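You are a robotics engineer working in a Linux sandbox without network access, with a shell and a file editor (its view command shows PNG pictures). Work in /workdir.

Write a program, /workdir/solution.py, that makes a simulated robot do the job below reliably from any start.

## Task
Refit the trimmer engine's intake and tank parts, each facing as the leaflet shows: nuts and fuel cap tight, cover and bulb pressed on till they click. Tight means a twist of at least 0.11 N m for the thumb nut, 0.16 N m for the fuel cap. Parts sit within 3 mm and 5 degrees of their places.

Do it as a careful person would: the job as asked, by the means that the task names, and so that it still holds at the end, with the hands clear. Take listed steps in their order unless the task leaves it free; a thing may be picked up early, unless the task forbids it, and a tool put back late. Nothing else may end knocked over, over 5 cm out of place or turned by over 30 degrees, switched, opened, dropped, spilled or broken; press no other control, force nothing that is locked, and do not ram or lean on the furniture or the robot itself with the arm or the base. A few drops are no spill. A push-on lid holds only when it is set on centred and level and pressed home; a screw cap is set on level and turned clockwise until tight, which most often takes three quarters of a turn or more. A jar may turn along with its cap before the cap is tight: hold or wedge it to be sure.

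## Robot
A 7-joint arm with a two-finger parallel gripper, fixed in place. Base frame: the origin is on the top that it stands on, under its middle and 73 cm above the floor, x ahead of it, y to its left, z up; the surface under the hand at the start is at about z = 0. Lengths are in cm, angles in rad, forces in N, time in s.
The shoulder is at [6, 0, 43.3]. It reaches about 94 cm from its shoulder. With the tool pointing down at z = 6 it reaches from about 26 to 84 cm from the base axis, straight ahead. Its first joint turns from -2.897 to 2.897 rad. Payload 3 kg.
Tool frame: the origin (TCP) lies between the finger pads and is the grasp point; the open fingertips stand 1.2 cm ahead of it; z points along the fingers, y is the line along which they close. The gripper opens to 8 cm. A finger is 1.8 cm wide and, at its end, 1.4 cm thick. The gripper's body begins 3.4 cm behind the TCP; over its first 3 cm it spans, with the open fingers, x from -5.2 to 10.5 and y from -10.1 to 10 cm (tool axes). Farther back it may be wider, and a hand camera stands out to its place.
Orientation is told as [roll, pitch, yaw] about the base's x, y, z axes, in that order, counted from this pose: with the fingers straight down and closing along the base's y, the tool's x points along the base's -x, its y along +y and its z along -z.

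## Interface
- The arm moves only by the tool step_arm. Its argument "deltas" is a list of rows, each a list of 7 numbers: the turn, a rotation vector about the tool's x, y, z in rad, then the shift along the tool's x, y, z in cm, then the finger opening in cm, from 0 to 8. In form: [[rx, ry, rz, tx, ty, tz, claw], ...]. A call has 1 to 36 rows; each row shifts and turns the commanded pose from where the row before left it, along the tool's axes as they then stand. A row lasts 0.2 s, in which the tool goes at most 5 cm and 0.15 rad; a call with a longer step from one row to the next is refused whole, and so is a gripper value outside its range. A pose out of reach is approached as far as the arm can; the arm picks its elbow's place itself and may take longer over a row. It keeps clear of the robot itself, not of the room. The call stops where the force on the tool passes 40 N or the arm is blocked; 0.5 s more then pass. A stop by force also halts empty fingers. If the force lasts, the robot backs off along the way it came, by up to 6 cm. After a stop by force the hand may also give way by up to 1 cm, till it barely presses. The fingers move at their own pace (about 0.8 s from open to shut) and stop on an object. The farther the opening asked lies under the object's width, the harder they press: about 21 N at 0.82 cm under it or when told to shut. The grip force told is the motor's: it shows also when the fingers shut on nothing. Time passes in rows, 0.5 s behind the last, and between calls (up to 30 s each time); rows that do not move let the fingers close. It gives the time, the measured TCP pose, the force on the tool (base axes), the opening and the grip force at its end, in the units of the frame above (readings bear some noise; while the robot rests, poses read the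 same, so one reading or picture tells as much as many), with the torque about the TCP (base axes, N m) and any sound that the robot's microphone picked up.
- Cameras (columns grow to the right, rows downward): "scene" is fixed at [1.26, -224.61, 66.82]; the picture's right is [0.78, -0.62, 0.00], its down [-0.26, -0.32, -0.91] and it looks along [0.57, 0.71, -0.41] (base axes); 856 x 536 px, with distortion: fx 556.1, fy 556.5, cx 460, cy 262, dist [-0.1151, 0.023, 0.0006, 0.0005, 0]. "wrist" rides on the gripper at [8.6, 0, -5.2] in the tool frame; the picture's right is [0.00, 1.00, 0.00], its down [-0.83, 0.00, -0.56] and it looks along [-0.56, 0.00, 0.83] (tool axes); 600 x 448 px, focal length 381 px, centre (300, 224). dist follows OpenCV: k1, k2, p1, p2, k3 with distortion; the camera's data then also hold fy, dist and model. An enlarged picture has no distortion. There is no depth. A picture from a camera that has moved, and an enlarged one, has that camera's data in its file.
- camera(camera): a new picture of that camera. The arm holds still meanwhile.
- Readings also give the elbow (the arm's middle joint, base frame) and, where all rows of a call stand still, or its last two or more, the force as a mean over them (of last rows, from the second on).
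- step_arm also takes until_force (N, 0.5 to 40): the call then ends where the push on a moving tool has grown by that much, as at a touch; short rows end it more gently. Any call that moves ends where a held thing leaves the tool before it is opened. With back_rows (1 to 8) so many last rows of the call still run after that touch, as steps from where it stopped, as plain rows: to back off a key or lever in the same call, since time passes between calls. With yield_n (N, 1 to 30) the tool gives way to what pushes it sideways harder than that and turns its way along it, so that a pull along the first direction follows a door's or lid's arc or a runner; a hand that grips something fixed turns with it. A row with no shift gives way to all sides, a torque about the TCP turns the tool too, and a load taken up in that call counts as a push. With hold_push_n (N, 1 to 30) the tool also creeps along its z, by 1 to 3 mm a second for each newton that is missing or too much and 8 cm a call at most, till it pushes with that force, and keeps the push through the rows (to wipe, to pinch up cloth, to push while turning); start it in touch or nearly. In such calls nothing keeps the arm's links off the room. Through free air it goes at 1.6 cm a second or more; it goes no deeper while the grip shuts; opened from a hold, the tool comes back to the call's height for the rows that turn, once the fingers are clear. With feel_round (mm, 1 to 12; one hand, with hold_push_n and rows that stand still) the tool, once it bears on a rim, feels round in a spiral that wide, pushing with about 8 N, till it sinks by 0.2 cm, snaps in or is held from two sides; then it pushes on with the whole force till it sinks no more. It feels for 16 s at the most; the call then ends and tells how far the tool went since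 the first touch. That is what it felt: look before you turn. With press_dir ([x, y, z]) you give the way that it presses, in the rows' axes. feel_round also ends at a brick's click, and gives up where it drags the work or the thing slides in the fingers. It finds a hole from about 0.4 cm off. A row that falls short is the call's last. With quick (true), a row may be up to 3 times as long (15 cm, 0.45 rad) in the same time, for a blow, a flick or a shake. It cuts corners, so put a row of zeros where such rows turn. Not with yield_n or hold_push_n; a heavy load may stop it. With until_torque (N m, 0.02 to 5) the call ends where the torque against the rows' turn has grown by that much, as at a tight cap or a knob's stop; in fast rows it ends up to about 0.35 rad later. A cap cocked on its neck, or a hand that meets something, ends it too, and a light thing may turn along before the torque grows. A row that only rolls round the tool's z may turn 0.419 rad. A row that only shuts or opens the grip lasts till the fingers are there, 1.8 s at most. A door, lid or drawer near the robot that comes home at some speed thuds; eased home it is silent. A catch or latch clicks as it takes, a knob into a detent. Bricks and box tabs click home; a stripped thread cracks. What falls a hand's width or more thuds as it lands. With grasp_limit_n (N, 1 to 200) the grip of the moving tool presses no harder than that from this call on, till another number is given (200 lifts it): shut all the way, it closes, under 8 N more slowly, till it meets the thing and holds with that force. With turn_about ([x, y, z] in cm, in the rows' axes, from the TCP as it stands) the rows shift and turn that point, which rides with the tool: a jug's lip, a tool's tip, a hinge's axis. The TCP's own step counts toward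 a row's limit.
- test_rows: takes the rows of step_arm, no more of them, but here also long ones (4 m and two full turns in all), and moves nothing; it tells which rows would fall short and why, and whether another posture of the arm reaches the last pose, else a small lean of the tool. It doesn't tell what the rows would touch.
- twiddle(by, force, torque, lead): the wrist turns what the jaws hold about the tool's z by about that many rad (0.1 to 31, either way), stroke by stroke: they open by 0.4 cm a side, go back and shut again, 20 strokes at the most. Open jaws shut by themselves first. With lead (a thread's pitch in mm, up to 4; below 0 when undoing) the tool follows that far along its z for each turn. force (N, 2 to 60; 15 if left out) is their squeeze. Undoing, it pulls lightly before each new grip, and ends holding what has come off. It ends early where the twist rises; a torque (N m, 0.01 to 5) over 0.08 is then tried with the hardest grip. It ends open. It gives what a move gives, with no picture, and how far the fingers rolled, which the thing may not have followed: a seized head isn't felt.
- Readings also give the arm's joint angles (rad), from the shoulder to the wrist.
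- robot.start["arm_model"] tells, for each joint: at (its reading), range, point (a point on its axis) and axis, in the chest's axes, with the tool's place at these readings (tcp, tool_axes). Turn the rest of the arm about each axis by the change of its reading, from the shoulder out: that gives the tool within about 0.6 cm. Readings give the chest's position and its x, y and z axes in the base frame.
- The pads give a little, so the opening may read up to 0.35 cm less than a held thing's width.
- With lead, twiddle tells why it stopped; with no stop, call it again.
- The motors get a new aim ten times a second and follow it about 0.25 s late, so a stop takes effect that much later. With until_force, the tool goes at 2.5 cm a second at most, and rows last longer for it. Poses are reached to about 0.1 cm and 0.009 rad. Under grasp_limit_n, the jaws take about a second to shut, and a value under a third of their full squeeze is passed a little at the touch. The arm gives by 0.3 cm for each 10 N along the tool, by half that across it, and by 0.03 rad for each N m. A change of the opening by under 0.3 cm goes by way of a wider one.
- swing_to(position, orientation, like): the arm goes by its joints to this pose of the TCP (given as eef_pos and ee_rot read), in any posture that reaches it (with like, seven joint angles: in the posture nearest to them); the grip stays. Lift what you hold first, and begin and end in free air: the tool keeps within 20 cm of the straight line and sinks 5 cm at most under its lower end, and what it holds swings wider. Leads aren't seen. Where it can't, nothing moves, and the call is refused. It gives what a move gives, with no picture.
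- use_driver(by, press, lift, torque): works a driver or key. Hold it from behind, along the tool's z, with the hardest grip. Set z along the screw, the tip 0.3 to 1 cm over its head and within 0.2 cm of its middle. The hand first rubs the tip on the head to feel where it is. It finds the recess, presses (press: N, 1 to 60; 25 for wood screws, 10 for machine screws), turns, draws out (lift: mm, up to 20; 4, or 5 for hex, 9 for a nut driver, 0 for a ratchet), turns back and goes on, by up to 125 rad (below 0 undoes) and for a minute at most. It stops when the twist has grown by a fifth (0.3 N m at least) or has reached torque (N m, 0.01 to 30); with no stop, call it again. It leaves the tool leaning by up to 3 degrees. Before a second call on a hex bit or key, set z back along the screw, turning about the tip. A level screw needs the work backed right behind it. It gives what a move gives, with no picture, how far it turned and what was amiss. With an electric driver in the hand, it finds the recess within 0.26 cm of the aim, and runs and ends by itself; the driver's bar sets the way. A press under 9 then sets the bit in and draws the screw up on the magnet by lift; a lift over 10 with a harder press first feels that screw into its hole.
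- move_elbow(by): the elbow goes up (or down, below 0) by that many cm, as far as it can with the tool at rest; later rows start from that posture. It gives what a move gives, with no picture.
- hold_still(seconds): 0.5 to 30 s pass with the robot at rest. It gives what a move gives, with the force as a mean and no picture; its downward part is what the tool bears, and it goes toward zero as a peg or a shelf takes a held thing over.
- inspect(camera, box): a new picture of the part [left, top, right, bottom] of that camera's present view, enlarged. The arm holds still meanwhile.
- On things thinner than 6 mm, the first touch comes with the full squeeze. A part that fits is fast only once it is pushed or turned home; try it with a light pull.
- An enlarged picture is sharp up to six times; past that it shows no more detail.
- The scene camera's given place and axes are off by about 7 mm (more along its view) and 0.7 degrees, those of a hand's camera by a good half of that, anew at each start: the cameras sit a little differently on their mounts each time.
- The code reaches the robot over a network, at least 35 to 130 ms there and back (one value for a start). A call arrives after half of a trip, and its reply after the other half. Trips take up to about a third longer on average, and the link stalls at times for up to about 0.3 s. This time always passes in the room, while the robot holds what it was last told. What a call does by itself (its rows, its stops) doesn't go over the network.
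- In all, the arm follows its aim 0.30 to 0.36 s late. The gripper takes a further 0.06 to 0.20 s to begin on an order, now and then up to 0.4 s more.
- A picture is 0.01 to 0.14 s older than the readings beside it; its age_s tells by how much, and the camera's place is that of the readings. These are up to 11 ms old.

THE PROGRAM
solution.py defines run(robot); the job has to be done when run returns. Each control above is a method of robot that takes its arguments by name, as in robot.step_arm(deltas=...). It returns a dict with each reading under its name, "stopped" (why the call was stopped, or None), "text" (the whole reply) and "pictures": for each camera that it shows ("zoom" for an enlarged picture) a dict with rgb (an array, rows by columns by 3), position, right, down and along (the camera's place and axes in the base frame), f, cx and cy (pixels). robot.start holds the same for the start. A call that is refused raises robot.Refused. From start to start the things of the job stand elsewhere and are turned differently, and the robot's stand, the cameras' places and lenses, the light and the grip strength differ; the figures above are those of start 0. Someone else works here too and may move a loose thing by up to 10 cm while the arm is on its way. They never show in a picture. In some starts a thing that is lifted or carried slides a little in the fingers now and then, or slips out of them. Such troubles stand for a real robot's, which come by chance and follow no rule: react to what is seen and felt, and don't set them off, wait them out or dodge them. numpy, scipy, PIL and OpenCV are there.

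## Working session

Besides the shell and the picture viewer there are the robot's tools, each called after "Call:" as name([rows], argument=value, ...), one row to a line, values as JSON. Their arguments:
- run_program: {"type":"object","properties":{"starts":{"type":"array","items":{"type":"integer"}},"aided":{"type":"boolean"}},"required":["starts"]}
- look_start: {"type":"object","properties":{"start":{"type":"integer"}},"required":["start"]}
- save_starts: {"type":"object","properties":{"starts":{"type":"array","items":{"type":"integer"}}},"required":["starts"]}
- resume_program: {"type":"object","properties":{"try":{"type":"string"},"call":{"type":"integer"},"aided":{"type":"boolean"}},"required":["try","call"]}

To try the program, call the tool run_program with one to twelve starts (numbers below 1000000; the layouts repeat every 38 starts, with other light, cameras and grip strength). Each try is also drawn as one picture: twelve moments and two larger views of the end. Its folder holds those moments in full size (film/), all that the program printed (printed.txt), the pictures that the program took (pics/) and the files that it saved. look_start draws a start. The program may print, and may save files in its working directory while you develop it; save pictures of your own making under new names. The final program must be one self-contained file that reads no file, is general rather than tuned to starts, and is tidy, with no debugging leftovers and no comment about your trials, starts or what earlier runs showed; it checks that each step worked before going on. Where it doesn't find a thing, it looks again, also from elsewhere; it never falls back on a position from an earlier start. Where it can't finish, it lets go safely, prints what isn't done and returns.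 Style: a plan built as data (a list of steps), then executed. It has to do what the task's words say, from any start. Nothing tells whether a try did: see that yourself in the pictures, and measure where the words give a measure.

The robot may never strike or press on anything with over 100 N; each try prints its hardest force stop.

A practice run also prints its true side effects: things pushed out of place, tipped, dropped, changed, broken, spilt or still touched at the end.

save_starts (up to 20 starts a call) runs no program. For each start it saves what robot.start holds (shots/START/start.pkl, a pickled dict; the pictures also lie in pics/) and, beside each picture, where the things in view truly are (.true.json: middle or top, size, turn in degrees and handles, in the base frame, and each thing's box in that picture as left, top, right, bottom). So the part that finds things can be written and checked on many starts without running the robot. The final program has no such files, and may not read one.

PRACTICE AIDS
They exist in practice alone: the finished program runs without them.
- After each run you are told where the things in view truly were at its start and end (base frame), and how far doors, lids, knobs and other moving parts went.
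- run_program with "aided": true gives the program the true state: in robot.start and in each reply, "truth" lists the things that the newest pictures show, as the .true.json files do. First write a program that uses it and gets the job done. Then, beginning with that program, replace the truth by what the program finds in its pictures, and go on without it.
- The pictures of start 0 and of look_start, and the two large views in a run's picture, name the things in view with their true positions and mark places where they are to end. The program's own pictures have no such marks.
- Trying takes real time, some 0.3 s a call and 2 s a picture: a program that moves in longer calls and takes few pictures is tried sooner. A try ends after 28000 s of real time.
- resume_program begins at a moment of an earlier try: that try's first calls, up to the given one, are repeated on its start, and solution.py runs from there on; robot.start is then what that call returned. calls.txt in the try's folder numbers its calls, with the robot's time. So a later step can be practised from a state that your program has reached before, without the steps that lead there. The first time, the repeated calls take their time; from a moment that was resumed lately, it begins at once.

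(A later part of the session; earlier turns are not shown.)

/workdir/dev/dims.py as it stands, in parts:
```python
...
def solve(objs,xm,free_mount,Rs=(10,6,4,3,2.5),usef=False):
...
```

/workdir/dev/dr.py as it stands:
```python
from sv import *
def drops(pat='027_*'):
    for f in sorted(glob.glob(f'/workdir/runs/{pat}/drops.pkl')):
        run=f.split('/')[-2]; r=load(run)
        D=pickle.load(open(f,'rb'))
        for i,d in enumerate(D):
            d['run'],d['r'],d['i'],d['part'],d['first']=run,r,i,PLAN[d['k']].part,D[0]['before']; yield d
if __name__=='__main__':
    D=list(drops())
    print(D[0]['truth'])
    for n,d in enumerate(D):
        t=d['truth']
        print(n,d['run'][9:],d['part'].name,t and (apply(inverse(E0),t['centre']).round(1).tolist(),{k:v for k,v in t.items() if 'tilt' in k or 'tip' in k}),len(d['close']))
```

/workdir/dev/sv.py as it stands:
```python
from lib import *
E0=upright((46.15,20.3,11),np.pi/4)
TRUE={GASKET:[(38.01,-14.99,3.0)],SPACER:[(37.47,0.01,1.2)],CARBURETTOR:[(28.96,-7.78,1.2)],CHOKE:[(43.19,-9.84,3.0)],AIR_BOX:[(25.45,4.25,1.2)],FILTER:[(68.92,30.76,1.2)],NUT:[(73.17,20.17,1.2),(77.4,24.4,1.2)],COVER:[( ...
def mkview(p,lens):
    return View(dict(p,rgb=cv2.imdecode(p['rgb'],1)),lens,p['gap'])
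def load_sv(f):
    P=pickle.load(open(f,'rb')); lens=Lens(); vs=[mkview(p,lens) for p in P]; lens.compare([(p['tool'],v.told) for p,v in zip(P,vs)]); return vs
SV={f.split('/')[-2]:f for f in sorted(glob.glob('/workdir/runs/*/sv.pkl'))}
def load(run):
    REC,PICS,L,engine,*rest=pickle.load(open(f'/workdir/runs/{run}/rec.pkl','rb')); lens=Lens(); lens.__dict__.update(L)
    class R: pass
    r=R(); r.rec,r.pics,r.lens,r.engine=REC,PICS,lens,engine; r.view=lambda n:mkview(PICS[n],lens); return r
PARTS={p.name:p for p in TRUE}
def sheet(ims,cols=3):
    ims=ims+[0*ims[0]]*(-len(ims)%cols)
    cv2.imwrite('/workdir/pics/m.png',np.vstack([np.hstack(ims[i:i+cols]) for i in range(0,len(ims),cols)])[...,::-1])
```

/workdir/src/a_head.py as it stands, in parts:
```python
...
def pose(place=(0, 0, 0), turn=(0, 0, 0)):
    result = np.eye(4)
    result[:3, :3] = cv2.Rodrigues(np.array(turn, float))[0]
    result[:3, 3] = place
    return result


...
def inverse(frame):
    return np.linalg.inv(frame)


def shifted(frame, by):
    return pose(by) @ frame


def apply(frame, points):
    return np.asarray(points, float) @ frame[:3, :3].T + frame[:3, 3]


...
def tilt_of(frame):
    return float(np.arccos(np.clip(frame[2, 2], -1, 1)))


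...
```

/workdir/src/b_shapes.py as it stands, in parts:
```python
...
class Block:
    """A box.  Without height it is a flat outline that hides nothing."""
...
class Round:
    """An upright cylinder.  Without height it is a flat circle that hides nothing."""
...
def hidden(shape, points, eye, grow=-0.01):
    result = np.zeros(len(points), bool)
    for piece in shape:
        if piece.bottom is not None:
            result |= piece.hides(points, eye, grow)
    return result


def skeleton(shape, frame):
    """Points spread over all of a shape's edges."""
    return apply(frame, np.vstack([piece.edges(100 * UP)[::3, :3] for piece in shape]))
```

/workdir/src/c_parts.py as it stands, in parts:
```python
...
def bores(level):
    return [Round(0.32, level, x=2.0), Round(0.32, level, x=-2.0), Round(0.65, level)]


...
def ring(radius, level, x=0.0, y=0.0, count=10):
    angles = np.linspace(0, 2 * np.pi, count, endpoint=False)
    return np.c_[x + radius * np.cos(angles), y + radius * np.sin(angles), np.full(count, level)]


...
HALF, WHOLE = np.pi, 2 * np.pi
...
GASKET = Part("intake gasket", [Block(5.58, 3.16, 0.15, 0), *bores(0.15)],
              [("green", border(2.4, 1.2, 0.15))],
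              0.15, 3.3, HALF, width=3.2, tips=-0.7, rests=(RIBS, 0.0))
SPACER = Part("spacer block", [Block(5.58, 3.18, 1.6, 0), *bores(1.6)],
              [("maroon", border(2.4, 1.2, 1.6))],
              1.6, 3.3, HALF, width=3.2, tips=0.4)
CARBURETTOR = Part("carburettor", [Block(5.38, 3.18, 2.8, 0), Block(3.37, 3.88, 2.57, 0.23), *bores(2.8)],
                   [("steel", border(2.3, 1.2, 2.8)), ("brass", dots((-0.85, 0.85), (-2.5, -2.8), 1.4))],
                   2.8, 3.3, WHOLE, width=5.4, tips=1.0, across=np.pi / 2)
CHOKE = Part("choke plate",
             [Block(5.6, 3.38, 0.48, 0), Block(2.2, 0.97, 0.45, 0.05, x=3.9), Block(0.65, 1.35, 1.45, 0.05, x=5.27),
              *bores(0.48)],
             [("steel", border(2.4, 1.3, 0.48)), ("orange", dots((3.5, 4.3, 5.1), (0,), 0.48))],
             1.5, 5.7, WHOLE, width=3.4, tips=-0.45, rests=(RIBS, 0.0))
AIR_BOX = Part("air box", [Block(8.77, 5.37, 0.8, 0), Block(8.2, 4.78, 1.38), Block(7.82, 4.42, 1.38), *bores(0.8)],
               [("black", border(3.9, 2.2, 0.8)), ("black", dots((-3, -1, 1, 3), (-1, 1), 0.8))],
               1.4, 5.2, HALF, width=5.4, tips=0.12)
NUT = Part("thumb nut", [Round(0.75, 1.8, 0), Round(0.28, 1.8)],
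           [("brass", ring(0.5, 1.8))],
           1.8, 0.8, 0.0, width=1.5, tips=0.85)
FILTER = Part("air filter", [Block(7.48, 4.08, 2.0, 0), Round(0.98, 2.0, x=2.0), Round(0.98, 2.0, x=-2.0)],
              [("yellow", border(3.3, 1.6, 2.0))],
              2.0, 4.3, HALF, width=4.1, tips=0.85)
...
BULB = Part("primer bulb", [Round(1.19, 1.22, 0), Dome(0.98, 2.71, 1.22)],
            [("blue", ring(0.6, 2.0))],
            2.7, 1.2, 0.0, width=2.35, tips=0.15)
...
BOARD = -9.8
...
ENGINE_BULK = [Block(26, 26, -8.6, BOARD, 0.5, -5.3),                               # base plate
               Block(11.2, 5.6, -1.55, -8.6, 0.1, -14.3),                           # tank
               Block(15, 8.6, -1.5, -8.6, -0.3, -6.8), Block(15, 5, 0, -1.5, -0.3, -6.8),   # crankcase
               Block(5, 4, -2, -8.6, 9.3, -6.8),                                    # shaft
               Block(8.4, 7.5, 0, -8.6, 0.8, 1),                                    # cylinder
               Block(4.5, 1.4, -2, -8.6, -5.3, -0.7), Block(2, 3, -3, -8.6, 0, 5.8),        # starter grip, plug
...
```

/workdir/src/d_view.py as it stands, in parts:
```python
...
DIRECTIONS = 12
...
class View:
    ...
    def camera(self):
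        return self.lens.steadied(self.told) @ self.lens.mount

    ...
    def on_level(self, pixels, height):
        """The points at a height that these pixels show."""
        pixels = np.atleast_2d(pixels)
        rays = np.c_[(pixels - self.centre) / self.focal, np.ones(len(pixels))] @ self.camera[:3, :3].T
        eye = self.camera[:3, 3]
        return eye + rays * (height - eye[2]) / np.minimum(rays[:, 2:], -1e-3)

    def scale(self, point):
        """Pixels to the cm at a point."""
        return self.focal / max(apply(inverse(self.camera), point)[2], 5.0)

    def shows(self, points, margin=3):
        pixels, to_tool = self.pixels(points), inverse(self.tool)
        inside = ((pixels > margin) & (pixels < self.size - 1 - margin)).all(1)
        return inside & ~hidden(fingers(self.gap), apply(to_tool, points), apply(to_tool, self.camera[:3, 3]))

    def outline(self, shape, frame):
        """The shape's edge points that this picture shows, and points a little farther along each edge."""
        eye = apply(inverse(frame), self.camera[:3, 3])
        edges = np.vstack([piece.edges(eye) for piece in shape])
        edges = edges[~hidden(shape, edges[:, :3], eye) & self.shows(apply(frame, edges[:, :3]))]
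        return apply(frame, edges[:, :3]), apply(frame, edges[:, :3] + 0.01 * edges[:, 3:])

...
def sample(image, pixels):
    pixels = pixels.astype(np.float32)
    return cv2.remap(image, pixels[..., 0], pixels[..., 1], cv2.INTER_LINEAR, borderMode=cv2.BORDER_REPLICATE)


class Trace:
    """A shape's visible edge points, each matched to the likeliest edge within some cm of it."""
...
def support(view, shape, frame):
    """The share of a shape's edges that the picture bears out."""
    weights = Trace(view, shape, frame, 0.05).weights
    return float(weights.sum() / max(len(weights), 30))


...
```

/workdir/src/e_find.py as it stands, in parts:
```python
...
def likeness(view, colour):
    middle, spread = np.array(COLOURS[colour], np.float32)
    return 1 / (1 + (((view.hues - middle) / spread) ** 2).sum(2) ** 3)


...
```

View /workdir/pics/m.png

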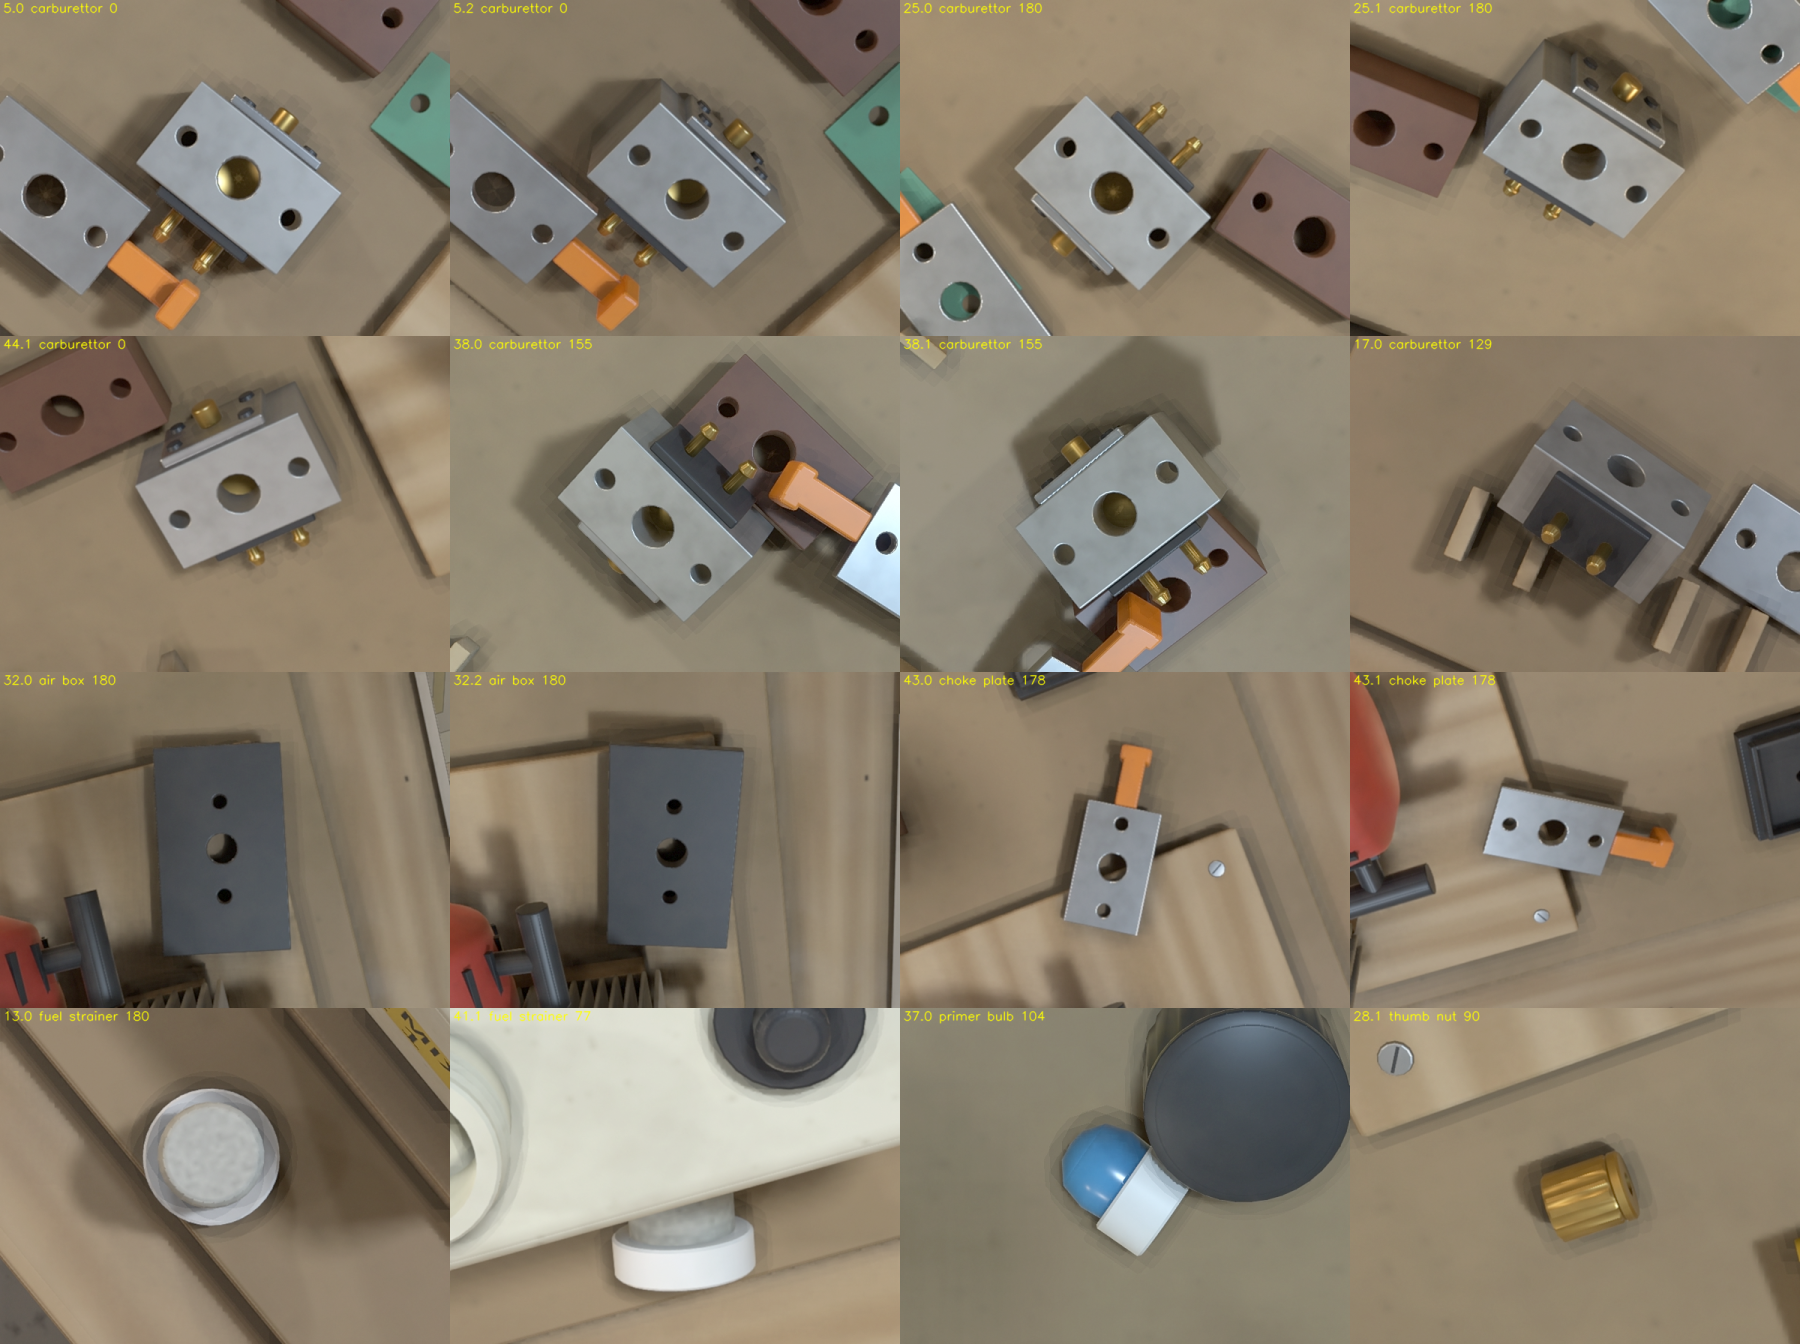

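```bash
cd /workdir/dev && cat > f1.py <<'E'
from dr import *
def changes(view, before, height):
    pixels = np.indices(view.size, np.float32).T
    old = sample(before.tones, before.pixels(view.on_level(pixels.reshape(-1, 2), height)).reshape(pixels.shape))
    old *= np.median(view.tones / old, (0, 1))
    patch = np.ones((3, 3))
    gaps = np.maximum(view.tones - cv2.dilate(old, patch), cv2.erode(old, patch) - view.tones)
    return np.clip((np.linalg.norm(np.maximum(gaps, 0), axis=2) - 4) / 12, 0, 1)
def coloured(view,part):
    return np.max([likeness(view,c) for c,_ in part.marks],0)
def strays(pairs, part, engine, count=3):
    steps=[np.arange(-48,48,.5),np.arange(-32,22,.5),np.arange(-10.5,9,1.)]
    local=np.stack(np.meshgrid(*steps,indexing='ij'),-1).reshape(-1,3)
    grid=apply(engine,local)
    votes,seen=np.zeros(len(grid)),np.zeros(len(grid))
    for view,before in pairs:
        m=changes(view,before,engine[2,3]+BOARD+2)*(0.15+0.85*coloured(view,part))
        m=cv2.GaussianBlur(m.astype(np.float32),(0,0),0.3*min(part.width,4)*view.focal/42)
        ok=np.flatnonzero(view.shows(grid))
        ok=ok[~hidden(ENGINE_BULK,local[ok],apply(inverse(engine),view.camera[:3,3]),-0.5)]
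        px=np.rint(view.pixels(grid[ok])).astype(int)
        votes[ok]+=m[px[:,1],px[:,0]]; seen[ok]+=1
    scores=votes/(seen+1); out=[]
    for _ in range(count):
        i=scores.argmax(); out.append((scores[i],grid[i],seen[i])); scores[np.linalg.norm((grid-grid[i])*(1,1,.4),axis=1)<part.radius+2]=0
    return out
if __name__=='__main__':
    D=list(drops())
    for n,d in list(enumerate(D))[int(sys.argv[1])::2]:
        r=d['r']; t=time.time()
        pairs=[(r.view(a),r.view(b)) for a,b in zip(d['after'],d['first']) if a and b]
        S=strays(pairs,d['part'],r.engine)
        print(n,d['part'].name,len(pairs),' | '.join(f"{s:.2f} n{k:.0f} {(p-d['truth']['centre']).round(1).tolist() if np.linalg.norm(p-d['truth']['centre'])<7 else apply(inverse(E0),p).round().astype(int)}" for s,p,k in S),f'{time.time()-t:.0f}s',flush=True)
E
(OMP_NUM_THREADS=1 python3 f1.py 0 > /tmp/a & OMP_NUM_THREADS=1 python3 f1.py 1 > /tmp/b; wait); sort -n /tmp/a /tmp/b
```

```text
0 primer bulb 8 0.20 n5 [0.0, -0.7, 0.5] | 0.12 n5 [2.1, 1.4, -3.5] | 0.11 n6 [-4.2, -4.9, -1.5] 4s
1 intake gasket 8 0.61 n4 [-0.6, -0.6, -0.5] | 0.25 n2 [-9 -8  7] | 0.25 n2 [-16  -3   9] 4s
2 fuel strainer 8 0.47 n5 [-0.8, 1.6, -0.2] | 0.42 n5 [27 -8 -6] | 0.27 n2 [-2.5, -0.9, 4.8] 3s
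3 thumb nut 8 0.63 n5 [-0.2, -0.0, 0.3] | 0.28 n1 [-0.2, 1.4, -6.7] | 0.27 n2 [-0.2, 2.1, 5.3] 3s
4 air filter 8 0.21 n5 [0.5, 0.8, 1.3] | 0.12 n3 [22 -7  8] | 0.11 n5 [  1 -15   0] 3s
5 carburettor 8 0.62 n4 [0.2, 0.7, 0.9] | 0.43 n5 [  1 -14   0] | 0.37 n2 [ 2 -4  4] 3s
6 air box 8 0.73 n5 [-0.8, 1.8, -0.6] | 0.51 n4 [-7  7 -2] | 0.30 n2 [2 8 9] 3s
7 thumb nut 8 0.60 n4 [ 3 -4  0] | 0.29 n4 [-19 -13  -8] | 0.26 n1 [ 4 -3 -6] 3s
8 choke plate 8 0.58 n4 [-2.5, -4.6, -0.8] | 0.46 n5 [  1 -14   0] | 0.38 n5 [25 -8 -5] 3s
9 air filter 8 0.44 n6 [-1.2, -2.1, 0.3] | 0.26 n5 [1.6, 3.5, -1.7] | 0.26 n3 [18 -6  6] 3s
10 choke plate 8 0.61 n4 [-0.0, -0.0, -0.5] | 0.30 n2 [ 3 -3  4] | 0.26 n2 [-20  -7   8] 3s
11 primer bulb 8 0.36 n2 [0.7, 0.5, -0.9] | 0.36 n2 [-2.1, -1.0, 4.1] | 0.33 n2 [ 36 -11  -1] 3s
12 thumb nut 8 0.55 n5 [-0.1, 0.1, 0.2] | 0.27 n5 [20 -6 -9] | 0.26 n6 [3.8, 4.7, -1.8] 3s
13 fuel strainer 8 0.41 n5 [-0.0, 0.3, 1.0] | 0.32 n1 [  3 -20   6] | 0.32 n4 [-22 -16 -10] 3s
14 thumb nut 8 0.61 n5 [0.1, 0.1, 0.4] | 0.55 n5 [ 12 -11  -8] | 0.43 n3 [ 21 -12  -2] 3s
15 intake gasket 8 0.58 n4 [-0.7, -0.7, -0.6] | 0.24 n2 [4 1 7] | 0.23 n2 [-5  2  8] 3s
16 spacer block 8 0.62 n4 [-0.7, -0.9, 0.5] | 0.26 n3 [-20 -10   3] | 0.21 n3 [-17 -15   8] 3s
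17 carburettor 8 0.57 n4 [4.1, 5.4, -1.2] | 0.45 n5 [  1 -22  -8] | 0.43 n4 [-0.2, 1.1, -0.2] 4s
18 carburettor 8 0.48 n5 [0.9, 0.4, 1.1] | 0.30 n1 [-13  10   7] | 0.24 n5 [-1.6, 5.0, -1.9] 3s
19 thumb nut 8 0.24 n4 [-11  10  -8] | 0.17 n5 [-6 12 -9] | 0.16 n1 [-14   8   8] 3s
20 air box 8 0.65 n4 [1.7, 1.9, 0.8] | 0.42 n2 [-18   1   2] | 0.24 n5 [ -8  12 -10] 3s
21 intake gasket 8 0.59 n4 [-1.0, -1.2, -0.0] | 0.25 n2 [-9 -7  8] | 0.21 n3 [-18  -6   5] 3s
22 spacer block 8 0.47 n4 [-0.9, -1.4, -0.4] | 0.24 n2 [-16  -2   8] | 0.22 n3 [-20  -7   8] 3s
23 air filter 8 0.61 n4 [0.2, -0.4, 0.5] | 0.28 n3 [-6  0  8] | 0.21 n2 [-6 -1 -9] 3s
24 filter cover 8 0.50 n5 [-1.1, -2.6, 1.9] | 0.24 n2 [13  3  8] | 0.21 n4 [4.5, 1.7, -2.1] 3s
25 carburettor 8 0.58 n4 [3.0, -5.7, -1.1] | 0.56 n3 [0.1, -0.7, 0.9] | 0.47 n2 [-25  -8   5] 3s
26 spacer block 8 0.56 n4 [-0.4, -0.8, 0.5] | 0.26 n2 [-10  -8   7] | 0.24 n2 [-17  -3   8] 3s
27 thumb nut 8 0.50 n5 [-0.1, 0.0, 1.2] | 0.28 n4 [-25  -8  -9] | 0.23 n4 [-27 -13  -8] 3s
28 thumb nut 8 0.65 n6 [0.5, -0.1, -0.5] | 0.51 n5 [ 12 -10  -7] | 0.28 n4 [-25  -8  -9] 3s
29 filter cover 8 0.38 n4 [-2.7, -2.0, 1.9] | 0.27 n4 [0.9, 4.3, -1.1] | 0.17 n3 [19 -1  8] 3s
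30 fuel strainer 8 0.35 n4 [-28 -17 -11] | 0.34 n2 [-25  -8   5] | 0.31 n4 [-27 -14  -6] 3s
31 primer bulb 8 0.38 n5 [0.2, 0.1, 0.7] | 0.16 n4 [ 11 -10   1] | 0.15 n3 [  8 -13   8] 3s
32 air box 8 0.51 n5 [1.8, 0.5, 1.4] | 0.30 n1 [-10   6   8] | 0.30 n2 [1 5 8] 3s
33 air filter 8 0.62 n4 [-0.0, 0.0, 0.5] | 0.26 n2 [14  3  7] | 0.22 n2 [ 8 -1  8] 3s
34 air box 8 0.69 n5 [-0.1, 2.2, -0.5] | 0.50 n4 [-8  7 -4] | 0.30 n2 [ 2 10  7] 3s
35 fuel cap 8 0.69 n5 [ -4  13 -10] | 0.67 n5 [-7 10 -8] | 0.52 n4 [-0.2, -0.2, 1.8] 3s
36 choke plate 8 0.53 n4 [0.2, 0.9, 2.6] | 0.32 n5 [ -6  16 -10] | 0.25 n2 [-15  -2   8] 3s
37 primer bulb 8 0.45 n4 [-0.5, 0.1, 0.2] | 0.28 n4 [-2.6, -0.6, 6.2] | 0.21 n3 [24 -8  6] 3s
38 carburettor 8 0.53 n4 [-15  -7  -7] | 0.40 n4 [0.9, -0.4, 0.2] | 0.30 n2 [-19  -5   7] 3s
39 intake gasket 8 0.55 n4 [1.0, 0.9, 0.4] | 0.25 n2 [-23  -9   8] | 0.25 n3 [-25 -16   0] 3s
40 filter cover 8 0.57 n4 [-2.2, 0.0, 0.5] | 0.36 n3 [21  0  7] | 0.33 n4 [3.5, 4.3, -3.5] 3s
41 fuel strainer 8 0.36 n5 [0.2, -0.8, 0.9] | 0.26 n1 [  3 -19   8] | 0.23 n1 [28 20  7] 3s
42 primer bulb 8 0.55 n5 [-0.3, 0.1, 1.0] | 0.19 n3 [  0 -15   7] | 0.18 n3 [  2 -12   8] 3s
43 choke plate 8 0.55 n4 [0.0, -0.1, 1.4] | 0.43 n5 [  0 -21  -8] | 0.29 n2 [ 2 -3  4] 3s
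44 carburettor 8 0.63 n4 [-0.1, 0.1, -0.1] | 0.50 n4 [-13   2  -9] | 0.37 n5 [  0 -21  -8] 4s
45 air filter 8 0.67 n5 [0.2, -0.2, 1.3] | 0.35 n3 [17  0  8] | 0.21 n3 [ 8 -1  8] 4s
46 intake gasket 8 0.60 n4 [-1.1, -1.3, -0.0] | 0.25 n2 [-9 -7  8] | 0.22 n3 [-18  -6   6] 4s
47 filter cover 8 0.69 n5 [0.5, -0.0, 0.5] | 0.29 n2 [15  1  8] | 0.21 n4 [13 -6  4] 4s
48 air box 8 0.70 n4 [-1.3, -1.3, -0.7] | 0.30 n3 [-17  -6   6] | 0.29 n2 [-18   3   8] 4s
49 thumb nut 8 0.60 n6 [-0.4, 0.1, 1.2] | 0.28 n5 [18  6 -9] | 0.27 n5 [18  1 -8] 4s
```

```bash
cd /workdir/dev && cat > f2.py <<'E'
from dr import *
from numpy.lib.stride_tricks import sliding_window_view
for p in (GASKET,SPACER,CARBURETTOR,CHOKE,AIR_BOX): p.shape=p.shape+bores(0)
CARBURETTOR.shape+=[Block(0.42,1.25,1.61,1.19,x,-2.57) for x in (-.8,.8)]+[Block(0.75,0.7,1.78,1.02,0,2.29)]
FILTER.shape+=[Round(0.98,0,x=2),Round(0.98,0,x=-2)]
NUT.shape+=[Round(0.28,0)]
TWO={GASKET,SPACER,CARBURETTOR,FILTER,NUT}
def coloured(view,part):
    cs=[c for c,_ in part.marks if c!='brass' or part is NUT]+(['white'] if part is BULB else [])
    return np.max([likeness(view,c) for c in cs],0)
def middle(part):
    s=skeleton(part.shape,np.eye(4)); return np.r_[(s.max(0)+s.min(0))[:2]/2,part.height/2]
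def attitudes(part,step):
    count=int(4*np.pi/step**2)
    for n in range(count//2 if part in TWO else count):
        for spin in np.arange(0,part.period or .01,step):
            yield pose(turn=Rotation.from_euler('ZYZ',(2.4*n,np.arccos(1-2*n/(count-1)),spin)).as_rotvec())
def inside(part):
    out=[]
    for p in part.shape:
        if p.bottom is None: continue
        if isinstance(p,Block): out.append(p.middle+0.7*p.half*np.array(list(product((-1,0,1),(-1,0,1),(-1,1)))))
        else: out+= [ring(.7*p.radius,z,count=8) for z in np.linspace(p.bottom,p.top,7)[[1,5]]]
        if part.period: break
    return np.vstack(out)
def hunt(views,part,centre,count=24,grain=None):
    grain=grain or (0.25 if part.period else 0.15)
    reach=2.0+0.15*part.radius
    steps=np.arange(-reach,reach+.01,grain); shifts=np.array(list(product(steps,steps,steps)))
    shifts=shifts[np.linalg.norm(shifts,axis=1)<=reach]
    charts=[]
    for view in views:
        k=grain*view.scale(centre)
        cells=np.rint((view.pixels(centre+shifts)-view.pixels(centre))/k).astype(int); half=np.abs(cells).max()
        patch=np.ones((2*int(k/2)+1,)*2); E=np.array([cv2.dilate(m,patch) for m in view.edge_maps])
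        E=np.maximum(E,0.8*np.maximum(np.roll(E,1,0),np.roll(E,-1,0)))
        maps=[cv2.resize(cv2.GaussianBlur(m,(0,0),k*.6),None,fx=1/k,fy=1/k) for m in [*E,coloured(view,part).astype(np.float32)]]
        maps=np.pad(maps,((0,0),(2*half+1,)*2,(2*half+1,)*2))
        charts.append((view,k,half,cells+half,sliding_window_view(maps,(2*half+1,)*2,(1,2))))
    found=[]; mid=middle(part); core=inside(part)
    for turn in attitudes(part,0.3 if part.period else 0.25):
        frame=pose(centre)@turn@pose(-mid); total=0
        for view,k,half,cells,windows in charts:
            points,ahead=view.outline(part.shape,frame); s=len(points)//80+1
            if len(points)<10: continue
            px=view.pixels(points[::s]); along=view.pixels(ahead[::s])-px
            direction=np.rint(np.arctan2(along[:,1],along[:,0])*DIRECTIONS/np.pi).astype(int)%DIRECTIONS
            def score(layer,px):
                at=np.clip(np.rint((px+.5)/k-.5).astype(int)+half+1,0,np.array(windows.shape[2:0:-1])-1)
                return windows[layer,at[:,1],at[:,0]].mean(0)
            total=total+(score(direction,px)*(0.2+score(DIRECTIONS,view.pixels(apply(frame,core)))))[cells[:,1],cells[:,0]]
        found.append((total.max(),shifted(frame,shifts[total.argmax()])))
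    found.sort(key=lambda f:-f[0]); out=[]
    for rank,(s,frame) in enumerate(found[:count]):
        frame=refine2(views,part.shape,frame,(1,1,1,.3,.3,.3*bool(part.period)),frame@pose(mid))
        out.append((credit(views,part,frame),rank,frame))
    return sorted(out,key=lambda f:-f[0][0])
def credit(views,part,frame):
    S=np.array([support(v,part.shape,frame) for v in views]); C=np.array([sample(coloured(v,part).astype(np.float32),v.pixels(apply(frame,inside(part)))[None]).mean() for v in views])
    return (S*(0.2+C)/1.2).mean(),S.mean(),C.mean()
def refine2(views, shape, frame, spreads, pivot=None):
    pivot = frame if pivot is None else pivot
    own, change = inverse(pivot) @ frame, np.zeros(6)
    stiffness = np.diag((0.06 / np.maximum(spreads, 1e-5)) ** 2)
    for tolerance in (.3,.3,.2,.2,0.12, 0.09, 0.06, 0.045, 0.035):
        moved = pivot @ pose(change[:3], change[3:])
        normal, pull = stiffness.copy(), -stiffness @ change
        for view in views:
            trace = Trace(view, shape, moved @ own, tolerance)
            slopes = trace.slopes(moved)
            normal += slopes.T @ (slopes * trace.weights[:, None])
            pull += slopes.T @ (trace.weights * trace.misses)
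        change += np.linalg.solve(normal, pull)
    return pivot @ pose(change[:3], change[3:]) @ own
if __name__=='__main__':
    cv2.setNumThreads(1)
    D=list(drops())
    for n,d in list(enumerate(D))[int(sys.argv[1])::2]:
        if len(d['close'])==0: continue
        r=d['r']; t=time.time(); part=d['part']; T=d['truth']
        c=T['centre']+np.random.default_rng(n).normal(0,.6,3)
        out=hunt([r.view(k) for k in d['close']],part,c)
        (s,rank,f)=out[0]; other=[o for o in out if np.abs(o[2][:3,2]@f[:3,2])<.9 or (part not in TWO and o[2][:3,2]@f[:3,2]<0) or (part.period==WHOLE and o[2][:3,1]@f[:3,1]<.9)]
        print(n,part.name,np.round(s,2),'rank',rank,'err',(apply(f,middle(part))-T['centre']).round(1),'tilt',round(np.degrees(tilt_of(f))),T['tilt'],'next',other and round(other[0][0][0],2),f'{time.time()-t:.0f}s',flush=True)
        pickle.dump(f,open(f'/tmp/f{n}.pkl','wb'))
E
(OMP_NUM_THREADS=1 python3 f2.py 0 > /tmp/a & OMP_NUM_THREADS=1 python3 f2.py 1 > /tmp/b; wait); sort -n /tmp/a /tmp/b
```

```text
0 primer bulb [0.5  0.8  0.55] rank 1 err [-0. -0. -0.] tilt 130 128 next 0.28 5s
1 intake gasket [0.56 0.78 0.67] rank 3 err [ 0. -0.  0.] tilt 16 16 next [] 10s
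2 fuel strainer [0.43 0.75 0.49] rank 3 err [ 0.   0.1 -0. ] tilt 1 0 next 0.18 6s
3 thumb nut [0.52 0.66 0.74] rank 2 err [ 0. -0.  0.] tilt 49 48 next 0.25 4s
4 air filter [0.51 0.74 0.63] rank 0 err [0. 0. 0.] tilt 0 0 next 0.16 7s
5 carburettor [0.45 0.65 0.63] rank 3 err [ 0.  0. -0.] tilt 0 0 next 0.41 25s
6 air box [0.57 0.75 0.71] rank 5 err [ 0.1 -0.  -0. ] tilt 162 162 next 0.13 15s
7 thumb nut [0.54 0.79 0.62] rank 11 err [-0.1  0.1  0. ] tilt 1 0 next 0.21 4s
8 choke plate [0.38 0.66 0.48] rank 20 err [ 0.  0. -0.] tilt 24 24 next 0.35 35s
9 air filter [0.66 0.85 0.74] rank 10 err [-0.1  0.  -0. ] tilt 0 0 next 0.15 8s
10 choke plate [0.45 0.69 0.58] rank 5 err [-0.  -0.  -0.1] tilt 1 0 next 0.39 36s
12 thumb nut [0.56 0.76 0.69] rank 6 err [ 0. -0. -0.] tilt 1 0 next 0.19 4s
13 fuel strainer [0.49 0.7  0.63] rank 8 err [ 0.   0.  -0.1] tilt 179 180 next 0.22 5s
14 thumb nut [0.49 0.74 0.6 ] rank 5 err [-0. -0. -0.] tilt 0 180 next 0.23 4s
15 intake gasket [0.49 0.67 0.68] rank 1 err [-0.  0. -0.] tilt 0 0 next 0.22 9s
16 spacer block [0.51 0.79 0.56] rank 23 err [-0. -0. -0.] tilt 0 0 next 0.18 10s
17 carburettor [0.36 0.68 0.44] rank 2 err [ 0. -0. -0.] tilt 52 129 next 0.33 31s
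18 carburettor [0.46 0.67 0.63] rank 7 err [ 0.   0.1 -0. ] tilt 23 157 next 0.43 25s
20 air box [0.53 0.72 0.66] rank 0 err [0.1 0.  0.1] tilt 11 11 next 0.49 13s
21 intake gasket [0.6  0.85 0.66] rank 15 err [ 0.   0.  -0.1] tilt 0 0 next [] 10s
22 spacer block [0.44 0.8  0.46] rank 16 err [ 0.1 -0.   0. ] tilt 20 20 next 0.1 10s
23 air filter [0.63 0.83 0.71] rank 3 err [-0.1  0.  -0. ] tilt 0 0 next 0.2 10s
24 filter cover [0.6  0.79 0.71] rank 7 err [-0.  0. -0.] tilt 0 0 next 0.48 16s
25 carburettor [0.54 0.72 0.69] rank 9 err [-0.  0.  0.] tilt 0 180 next 0.47 12s
26 spacer block [0.52 0.79 0.58] rank 16 err [-0.  0.  0.] tilt 1 0 next 0.16 9s
27 thumb nut [0.49 0.72 0.62] rank 5 err [0.1 0.  0. ] tilt 2 0 next 0.15 5s
28 thumb nut [0.4  0.63 0.58] rank 4 err [ 0. -0. -0.] tilt 90 90 next 0.25 3s
29 filter cover [0.57 0.76 0.71] rank 2 err [-0.  0. -0.] tilt 0 0 next 0.46 18s
30 fuel strainer [0.48 0.77 0.54] rank 4 err [ 0.  0. -0.] tilt 1 0 next 0.16 4s
31 primer bulb [0.49 0.73 0.59] rank 3 err [-0.  0.  0.] tilt 1 0 next 0.33 6s
32 air box [0.54 0.7  0.73] rank 1 err [ 0.  0. -0.] tilt 180 180 next 0.29 18s
33 air filter [0.64 0.82 0.74] rank 6 err [-0.   0.  -0.1] tilt 13 167 next 0.2 10s
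34 air box [0.52 0.76 0.62] rank 3 err [ 0.1 -0.  -0. ] tilt 163 163 next 0.28 19s
35 fuel cap [0.51 0.72 0.66] rank 0 err [-0.   0.1 -0.1] tilt 1 0 next 0.51 3s
36 choke plate [0.28 0.66 0.31] rank 15 err [ 0.  0. -0.] tilt 169 170 next 0.26 32s
37 primer bulb [0.48 0.68 0.65] rank 4 err [ 0.   0.  -0.1] tilt 103 104 next 0.26 3s
38 carburettor [0.48 0.74 0.59] rank 2 err [ 0.   0.1 -0.1] tilt 25 155 next 0.44 20s
39 intake gasket [0.61 0.84 0.67] rank 10 err [ 0.  0. -0.] tilt 0 0 next 0.25 8s
40 filter cover [0.47 0.74 0.57] rank 4 err [-0.  -0.1 -0. ] tilt 17 17 next 0.32 20s
41 fuel strainer [0.33 0.59 0.49] rank 1 err [-0.  -0.1 -0. ] tilt 78 77 next 0.17 5s
42 primer bulb [0.56 0.73 0.72] rank 14 err [ 0. -0.  0.] tilt 1 0 next 0.43 7s
43 choke plate [0.47 0.69 0.63] rank 1 err [-0.  0.  0.] tilt 178 178 next 0.45 20s
44 carburettor [0.44 0.6  0.69] rank 2 err [-0.  -0.1 -0. ] tilt 0 0 next 0.4 33s
45 air filter [0.58 0.76 0.72] rank 12 err [ 0. -0.  0.] tilt 0 180 next 0.2 9s
46 intake gasket [0.57 0.81 0.65] rank 7 err [ 0. -0. -0.] tilt 0 0 next [] 8s
47 filter cover [0.48 0.65 0.67] rank 0 err [-0.  -0.  -0.1] tilt 19 19 next 0.34 16s
48 air box [0.45 0.65 0.64] rank 0 err [ 0.1  0.  -0. ] tilt 17 17 next 0.31 8s
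49 thumb nut [0.54 0.75 0.66] rank 5 err [-0.  0. -0.] tilt 2 0 next 0.2 4s
```

```bash
cd /workdir/dev && mkdir -p fits && cp /tmp/f*.pkl fits/ && cat > v2.py <<'E'
from f2 import *
D=list(drops()); ims=[]
def crop(n,j,ov=True,R=None):
    d=D[n]; part=d['part']; f=pickle.load(open(f'fits/f{n}.pkl','rb')); v=d['r'].view(d['close'][j])
    if abs(np.degrees(tilt_of(f))-d['truth']['tilt'])>30: f=f@pose((0,0,part.height),(0,np.pi,0))
    c=apply(f,middle(part)); u=v.pixels(c); k=448/(2*(R or part.radius+.4)*v.scale(c))
    M=np.array([[k,0,224-k*u[0]],[0,k,224-k*u[1]]]); im=cv2.warpAffine((255*(v.rgb/255)**.7).astype(np.uint8),M,(448,448),flags=cv2.INTER_CUBIC)
    if ov:
        for p in v.pixels(v.outline(part.shape,f)[0]): cv2.circle(im,tuple(((M@[*p,1])*16).astype(int)),10,(255,0,255),-1,cv2.LINE_AA,4)
    cv2.putText(im,f"{n}.{j} tilt {d['truth']['tilt']}",(4,16),0,.55,(255,255,0),1,cv2.LINE_AA); return im
if __name__=='__main__':
    sheet([crop(5,3),crop(44,3),crop(38,0),crop(17,0),crop(7,0,R=1.5),crop(14,0,R=1.5),crop(28,1,R=1.5),crop(28,0,R=1.5),crop(7,2,0,R=1.5),crop(14,2,0,R=1.5),crop(35,1,R=3),crop(24,1)],4)
E
python3 v2.py
```

```text
(no output)
```

View /workdir/pics/m.png

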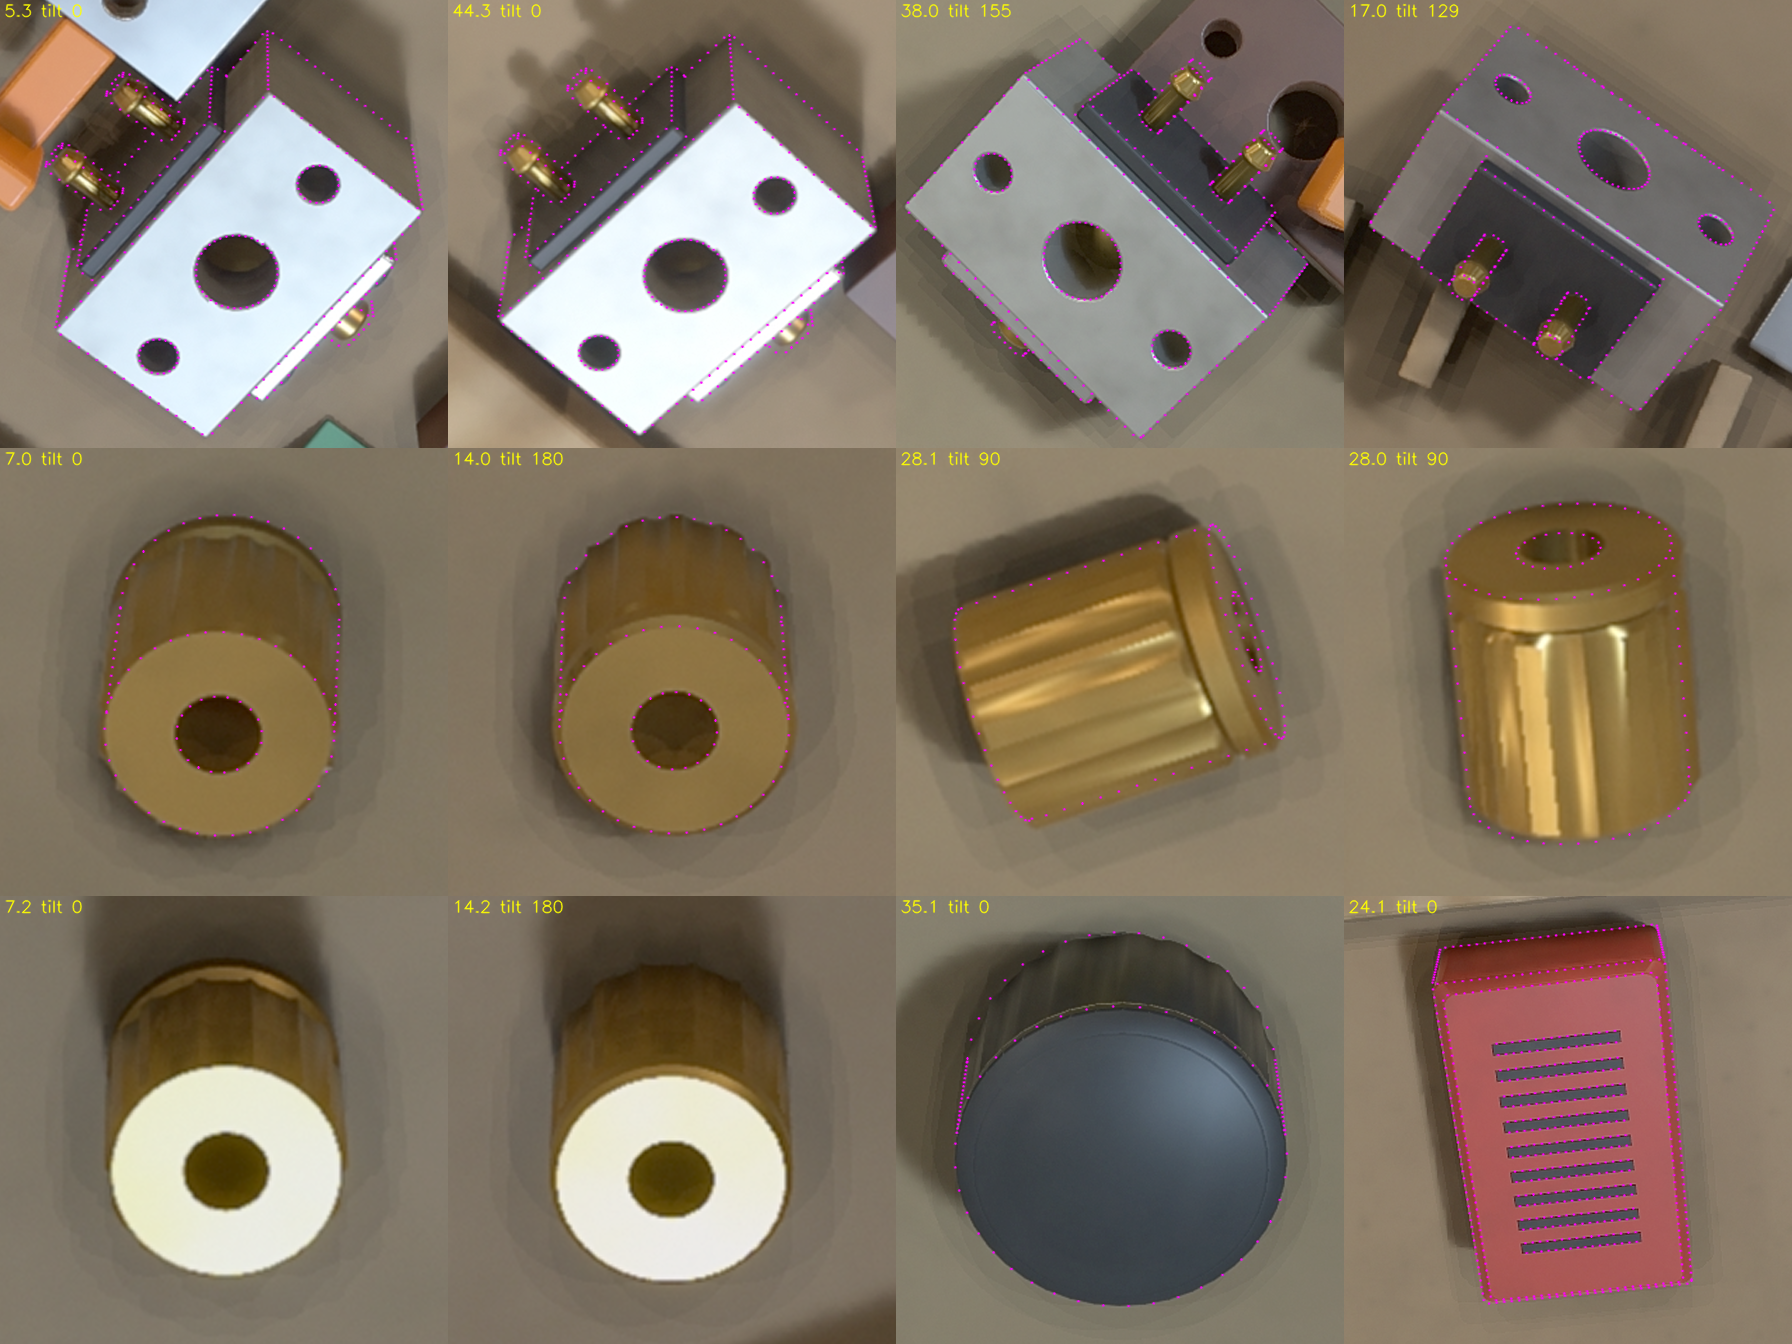

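```bash
cd /workdir/dev && cat > v3.py <<'E'
from f2 import *
D=list(drops()); ims=[]
for n in (5,44,25,38,18):
    d=D[n]; part=d['part']; f=pickle.load(open(f'fits/f{n}.pkl','rb'))
    for k in d['close']:
        v=d['r'].view(k); s=np.linspace(-.9,.9,220); g=np.stack(np.meshgrid(s,-s,2.8),-1)[:,:,0]
        im=(255*(sample(v.rgb,v.pixels(apply(f,g)))/255)**.6).astype(np.uint8)
        e=apply(inverse(f),v.camera[:3,3])-(0,0,2.8); o=e[:2]/e[2]*1.4
        cv2.circle(im,(int(110+o[0]*122),int(110-o[1]*122)),79,(255,0,255),1)
        cv2.putText(im,f"{n} t{d['truth']['tilt']}",(4,16),0,.5,(0,0,255),1,cv2.LINE_AA); ims.append(im)
sheet(ims,5)
E
python3 v3.py
```

```text
(no output)
```

View /workdir/pics/m.png

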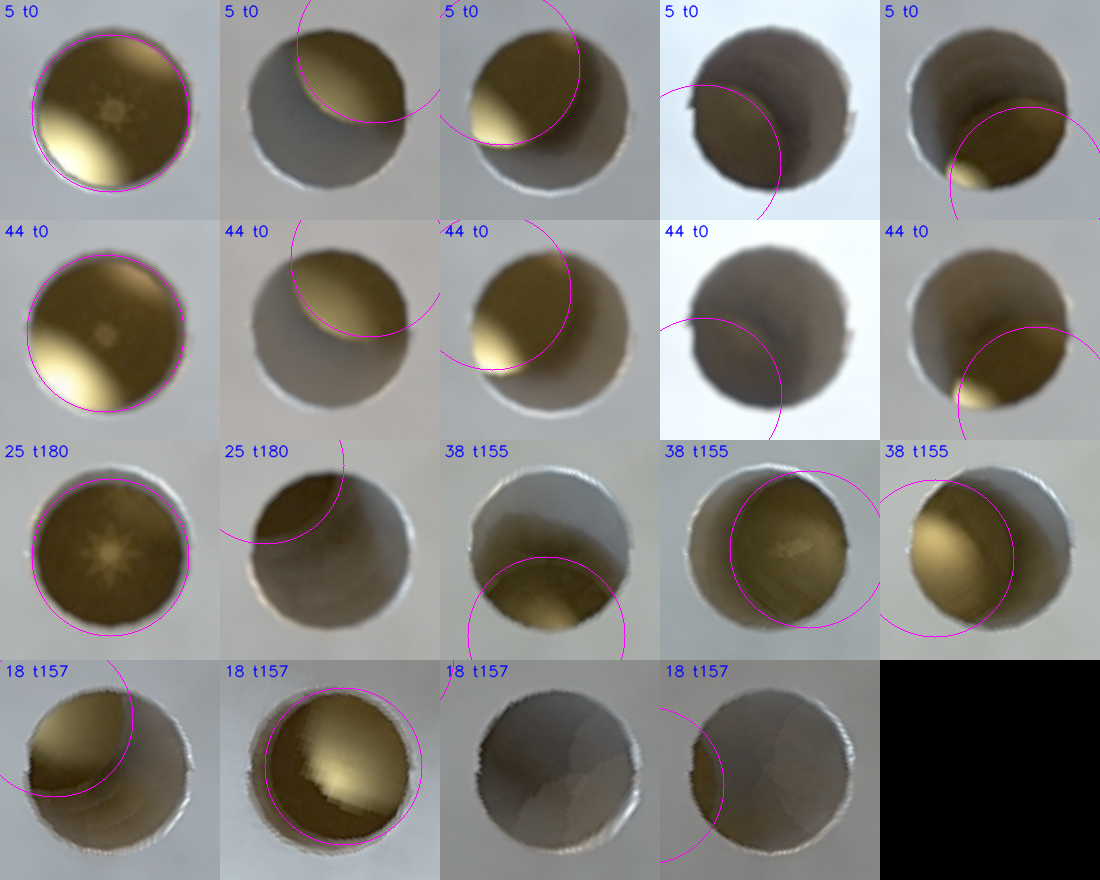

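```bash
cd /workdir/dev && cat > v4.py <<'E'
from dr import *
D=list(drops()); d=D[24]; r=d['r']
RB=[Block(0.5,2.0,BOARD+1.8,BOARD,x+s*1.5,-19.2) for x in (-30.7,-23.4) for s in (1,-1)]
W=[Block(76,34,BOARD,BOARD-1.2,0,-6.7)]+RB+ENGINE_BULK
print(apply(inverse(E0),TRUE[GASKET][0]),apply(inverse(E0),TRUE[CHOKE][0]))
def ov(v):
    im=(255*(v.rgb/255)**.7).astype(np.uint8)
    for u in v.pixels(v.outline(W,r.engine)[0][::2]): cv2.circle(im,tuple((u*16).astype(int)),5,(255,0,255),-1,cv2.LINE_AA,4)
    return im
ims=[ov(r.view(k)) for k in d['first'][:6]+d['first'][7:]]
d=D[17]; r=d['r']; ims+=[ov(r.view(d['close'][j])) for j in (0,2)]
sheet(ims)
E
python3 v4.py
```

```text
[-30.71  -19.198  -8.   ] [-23.405 -19.219  -8.   ]
```

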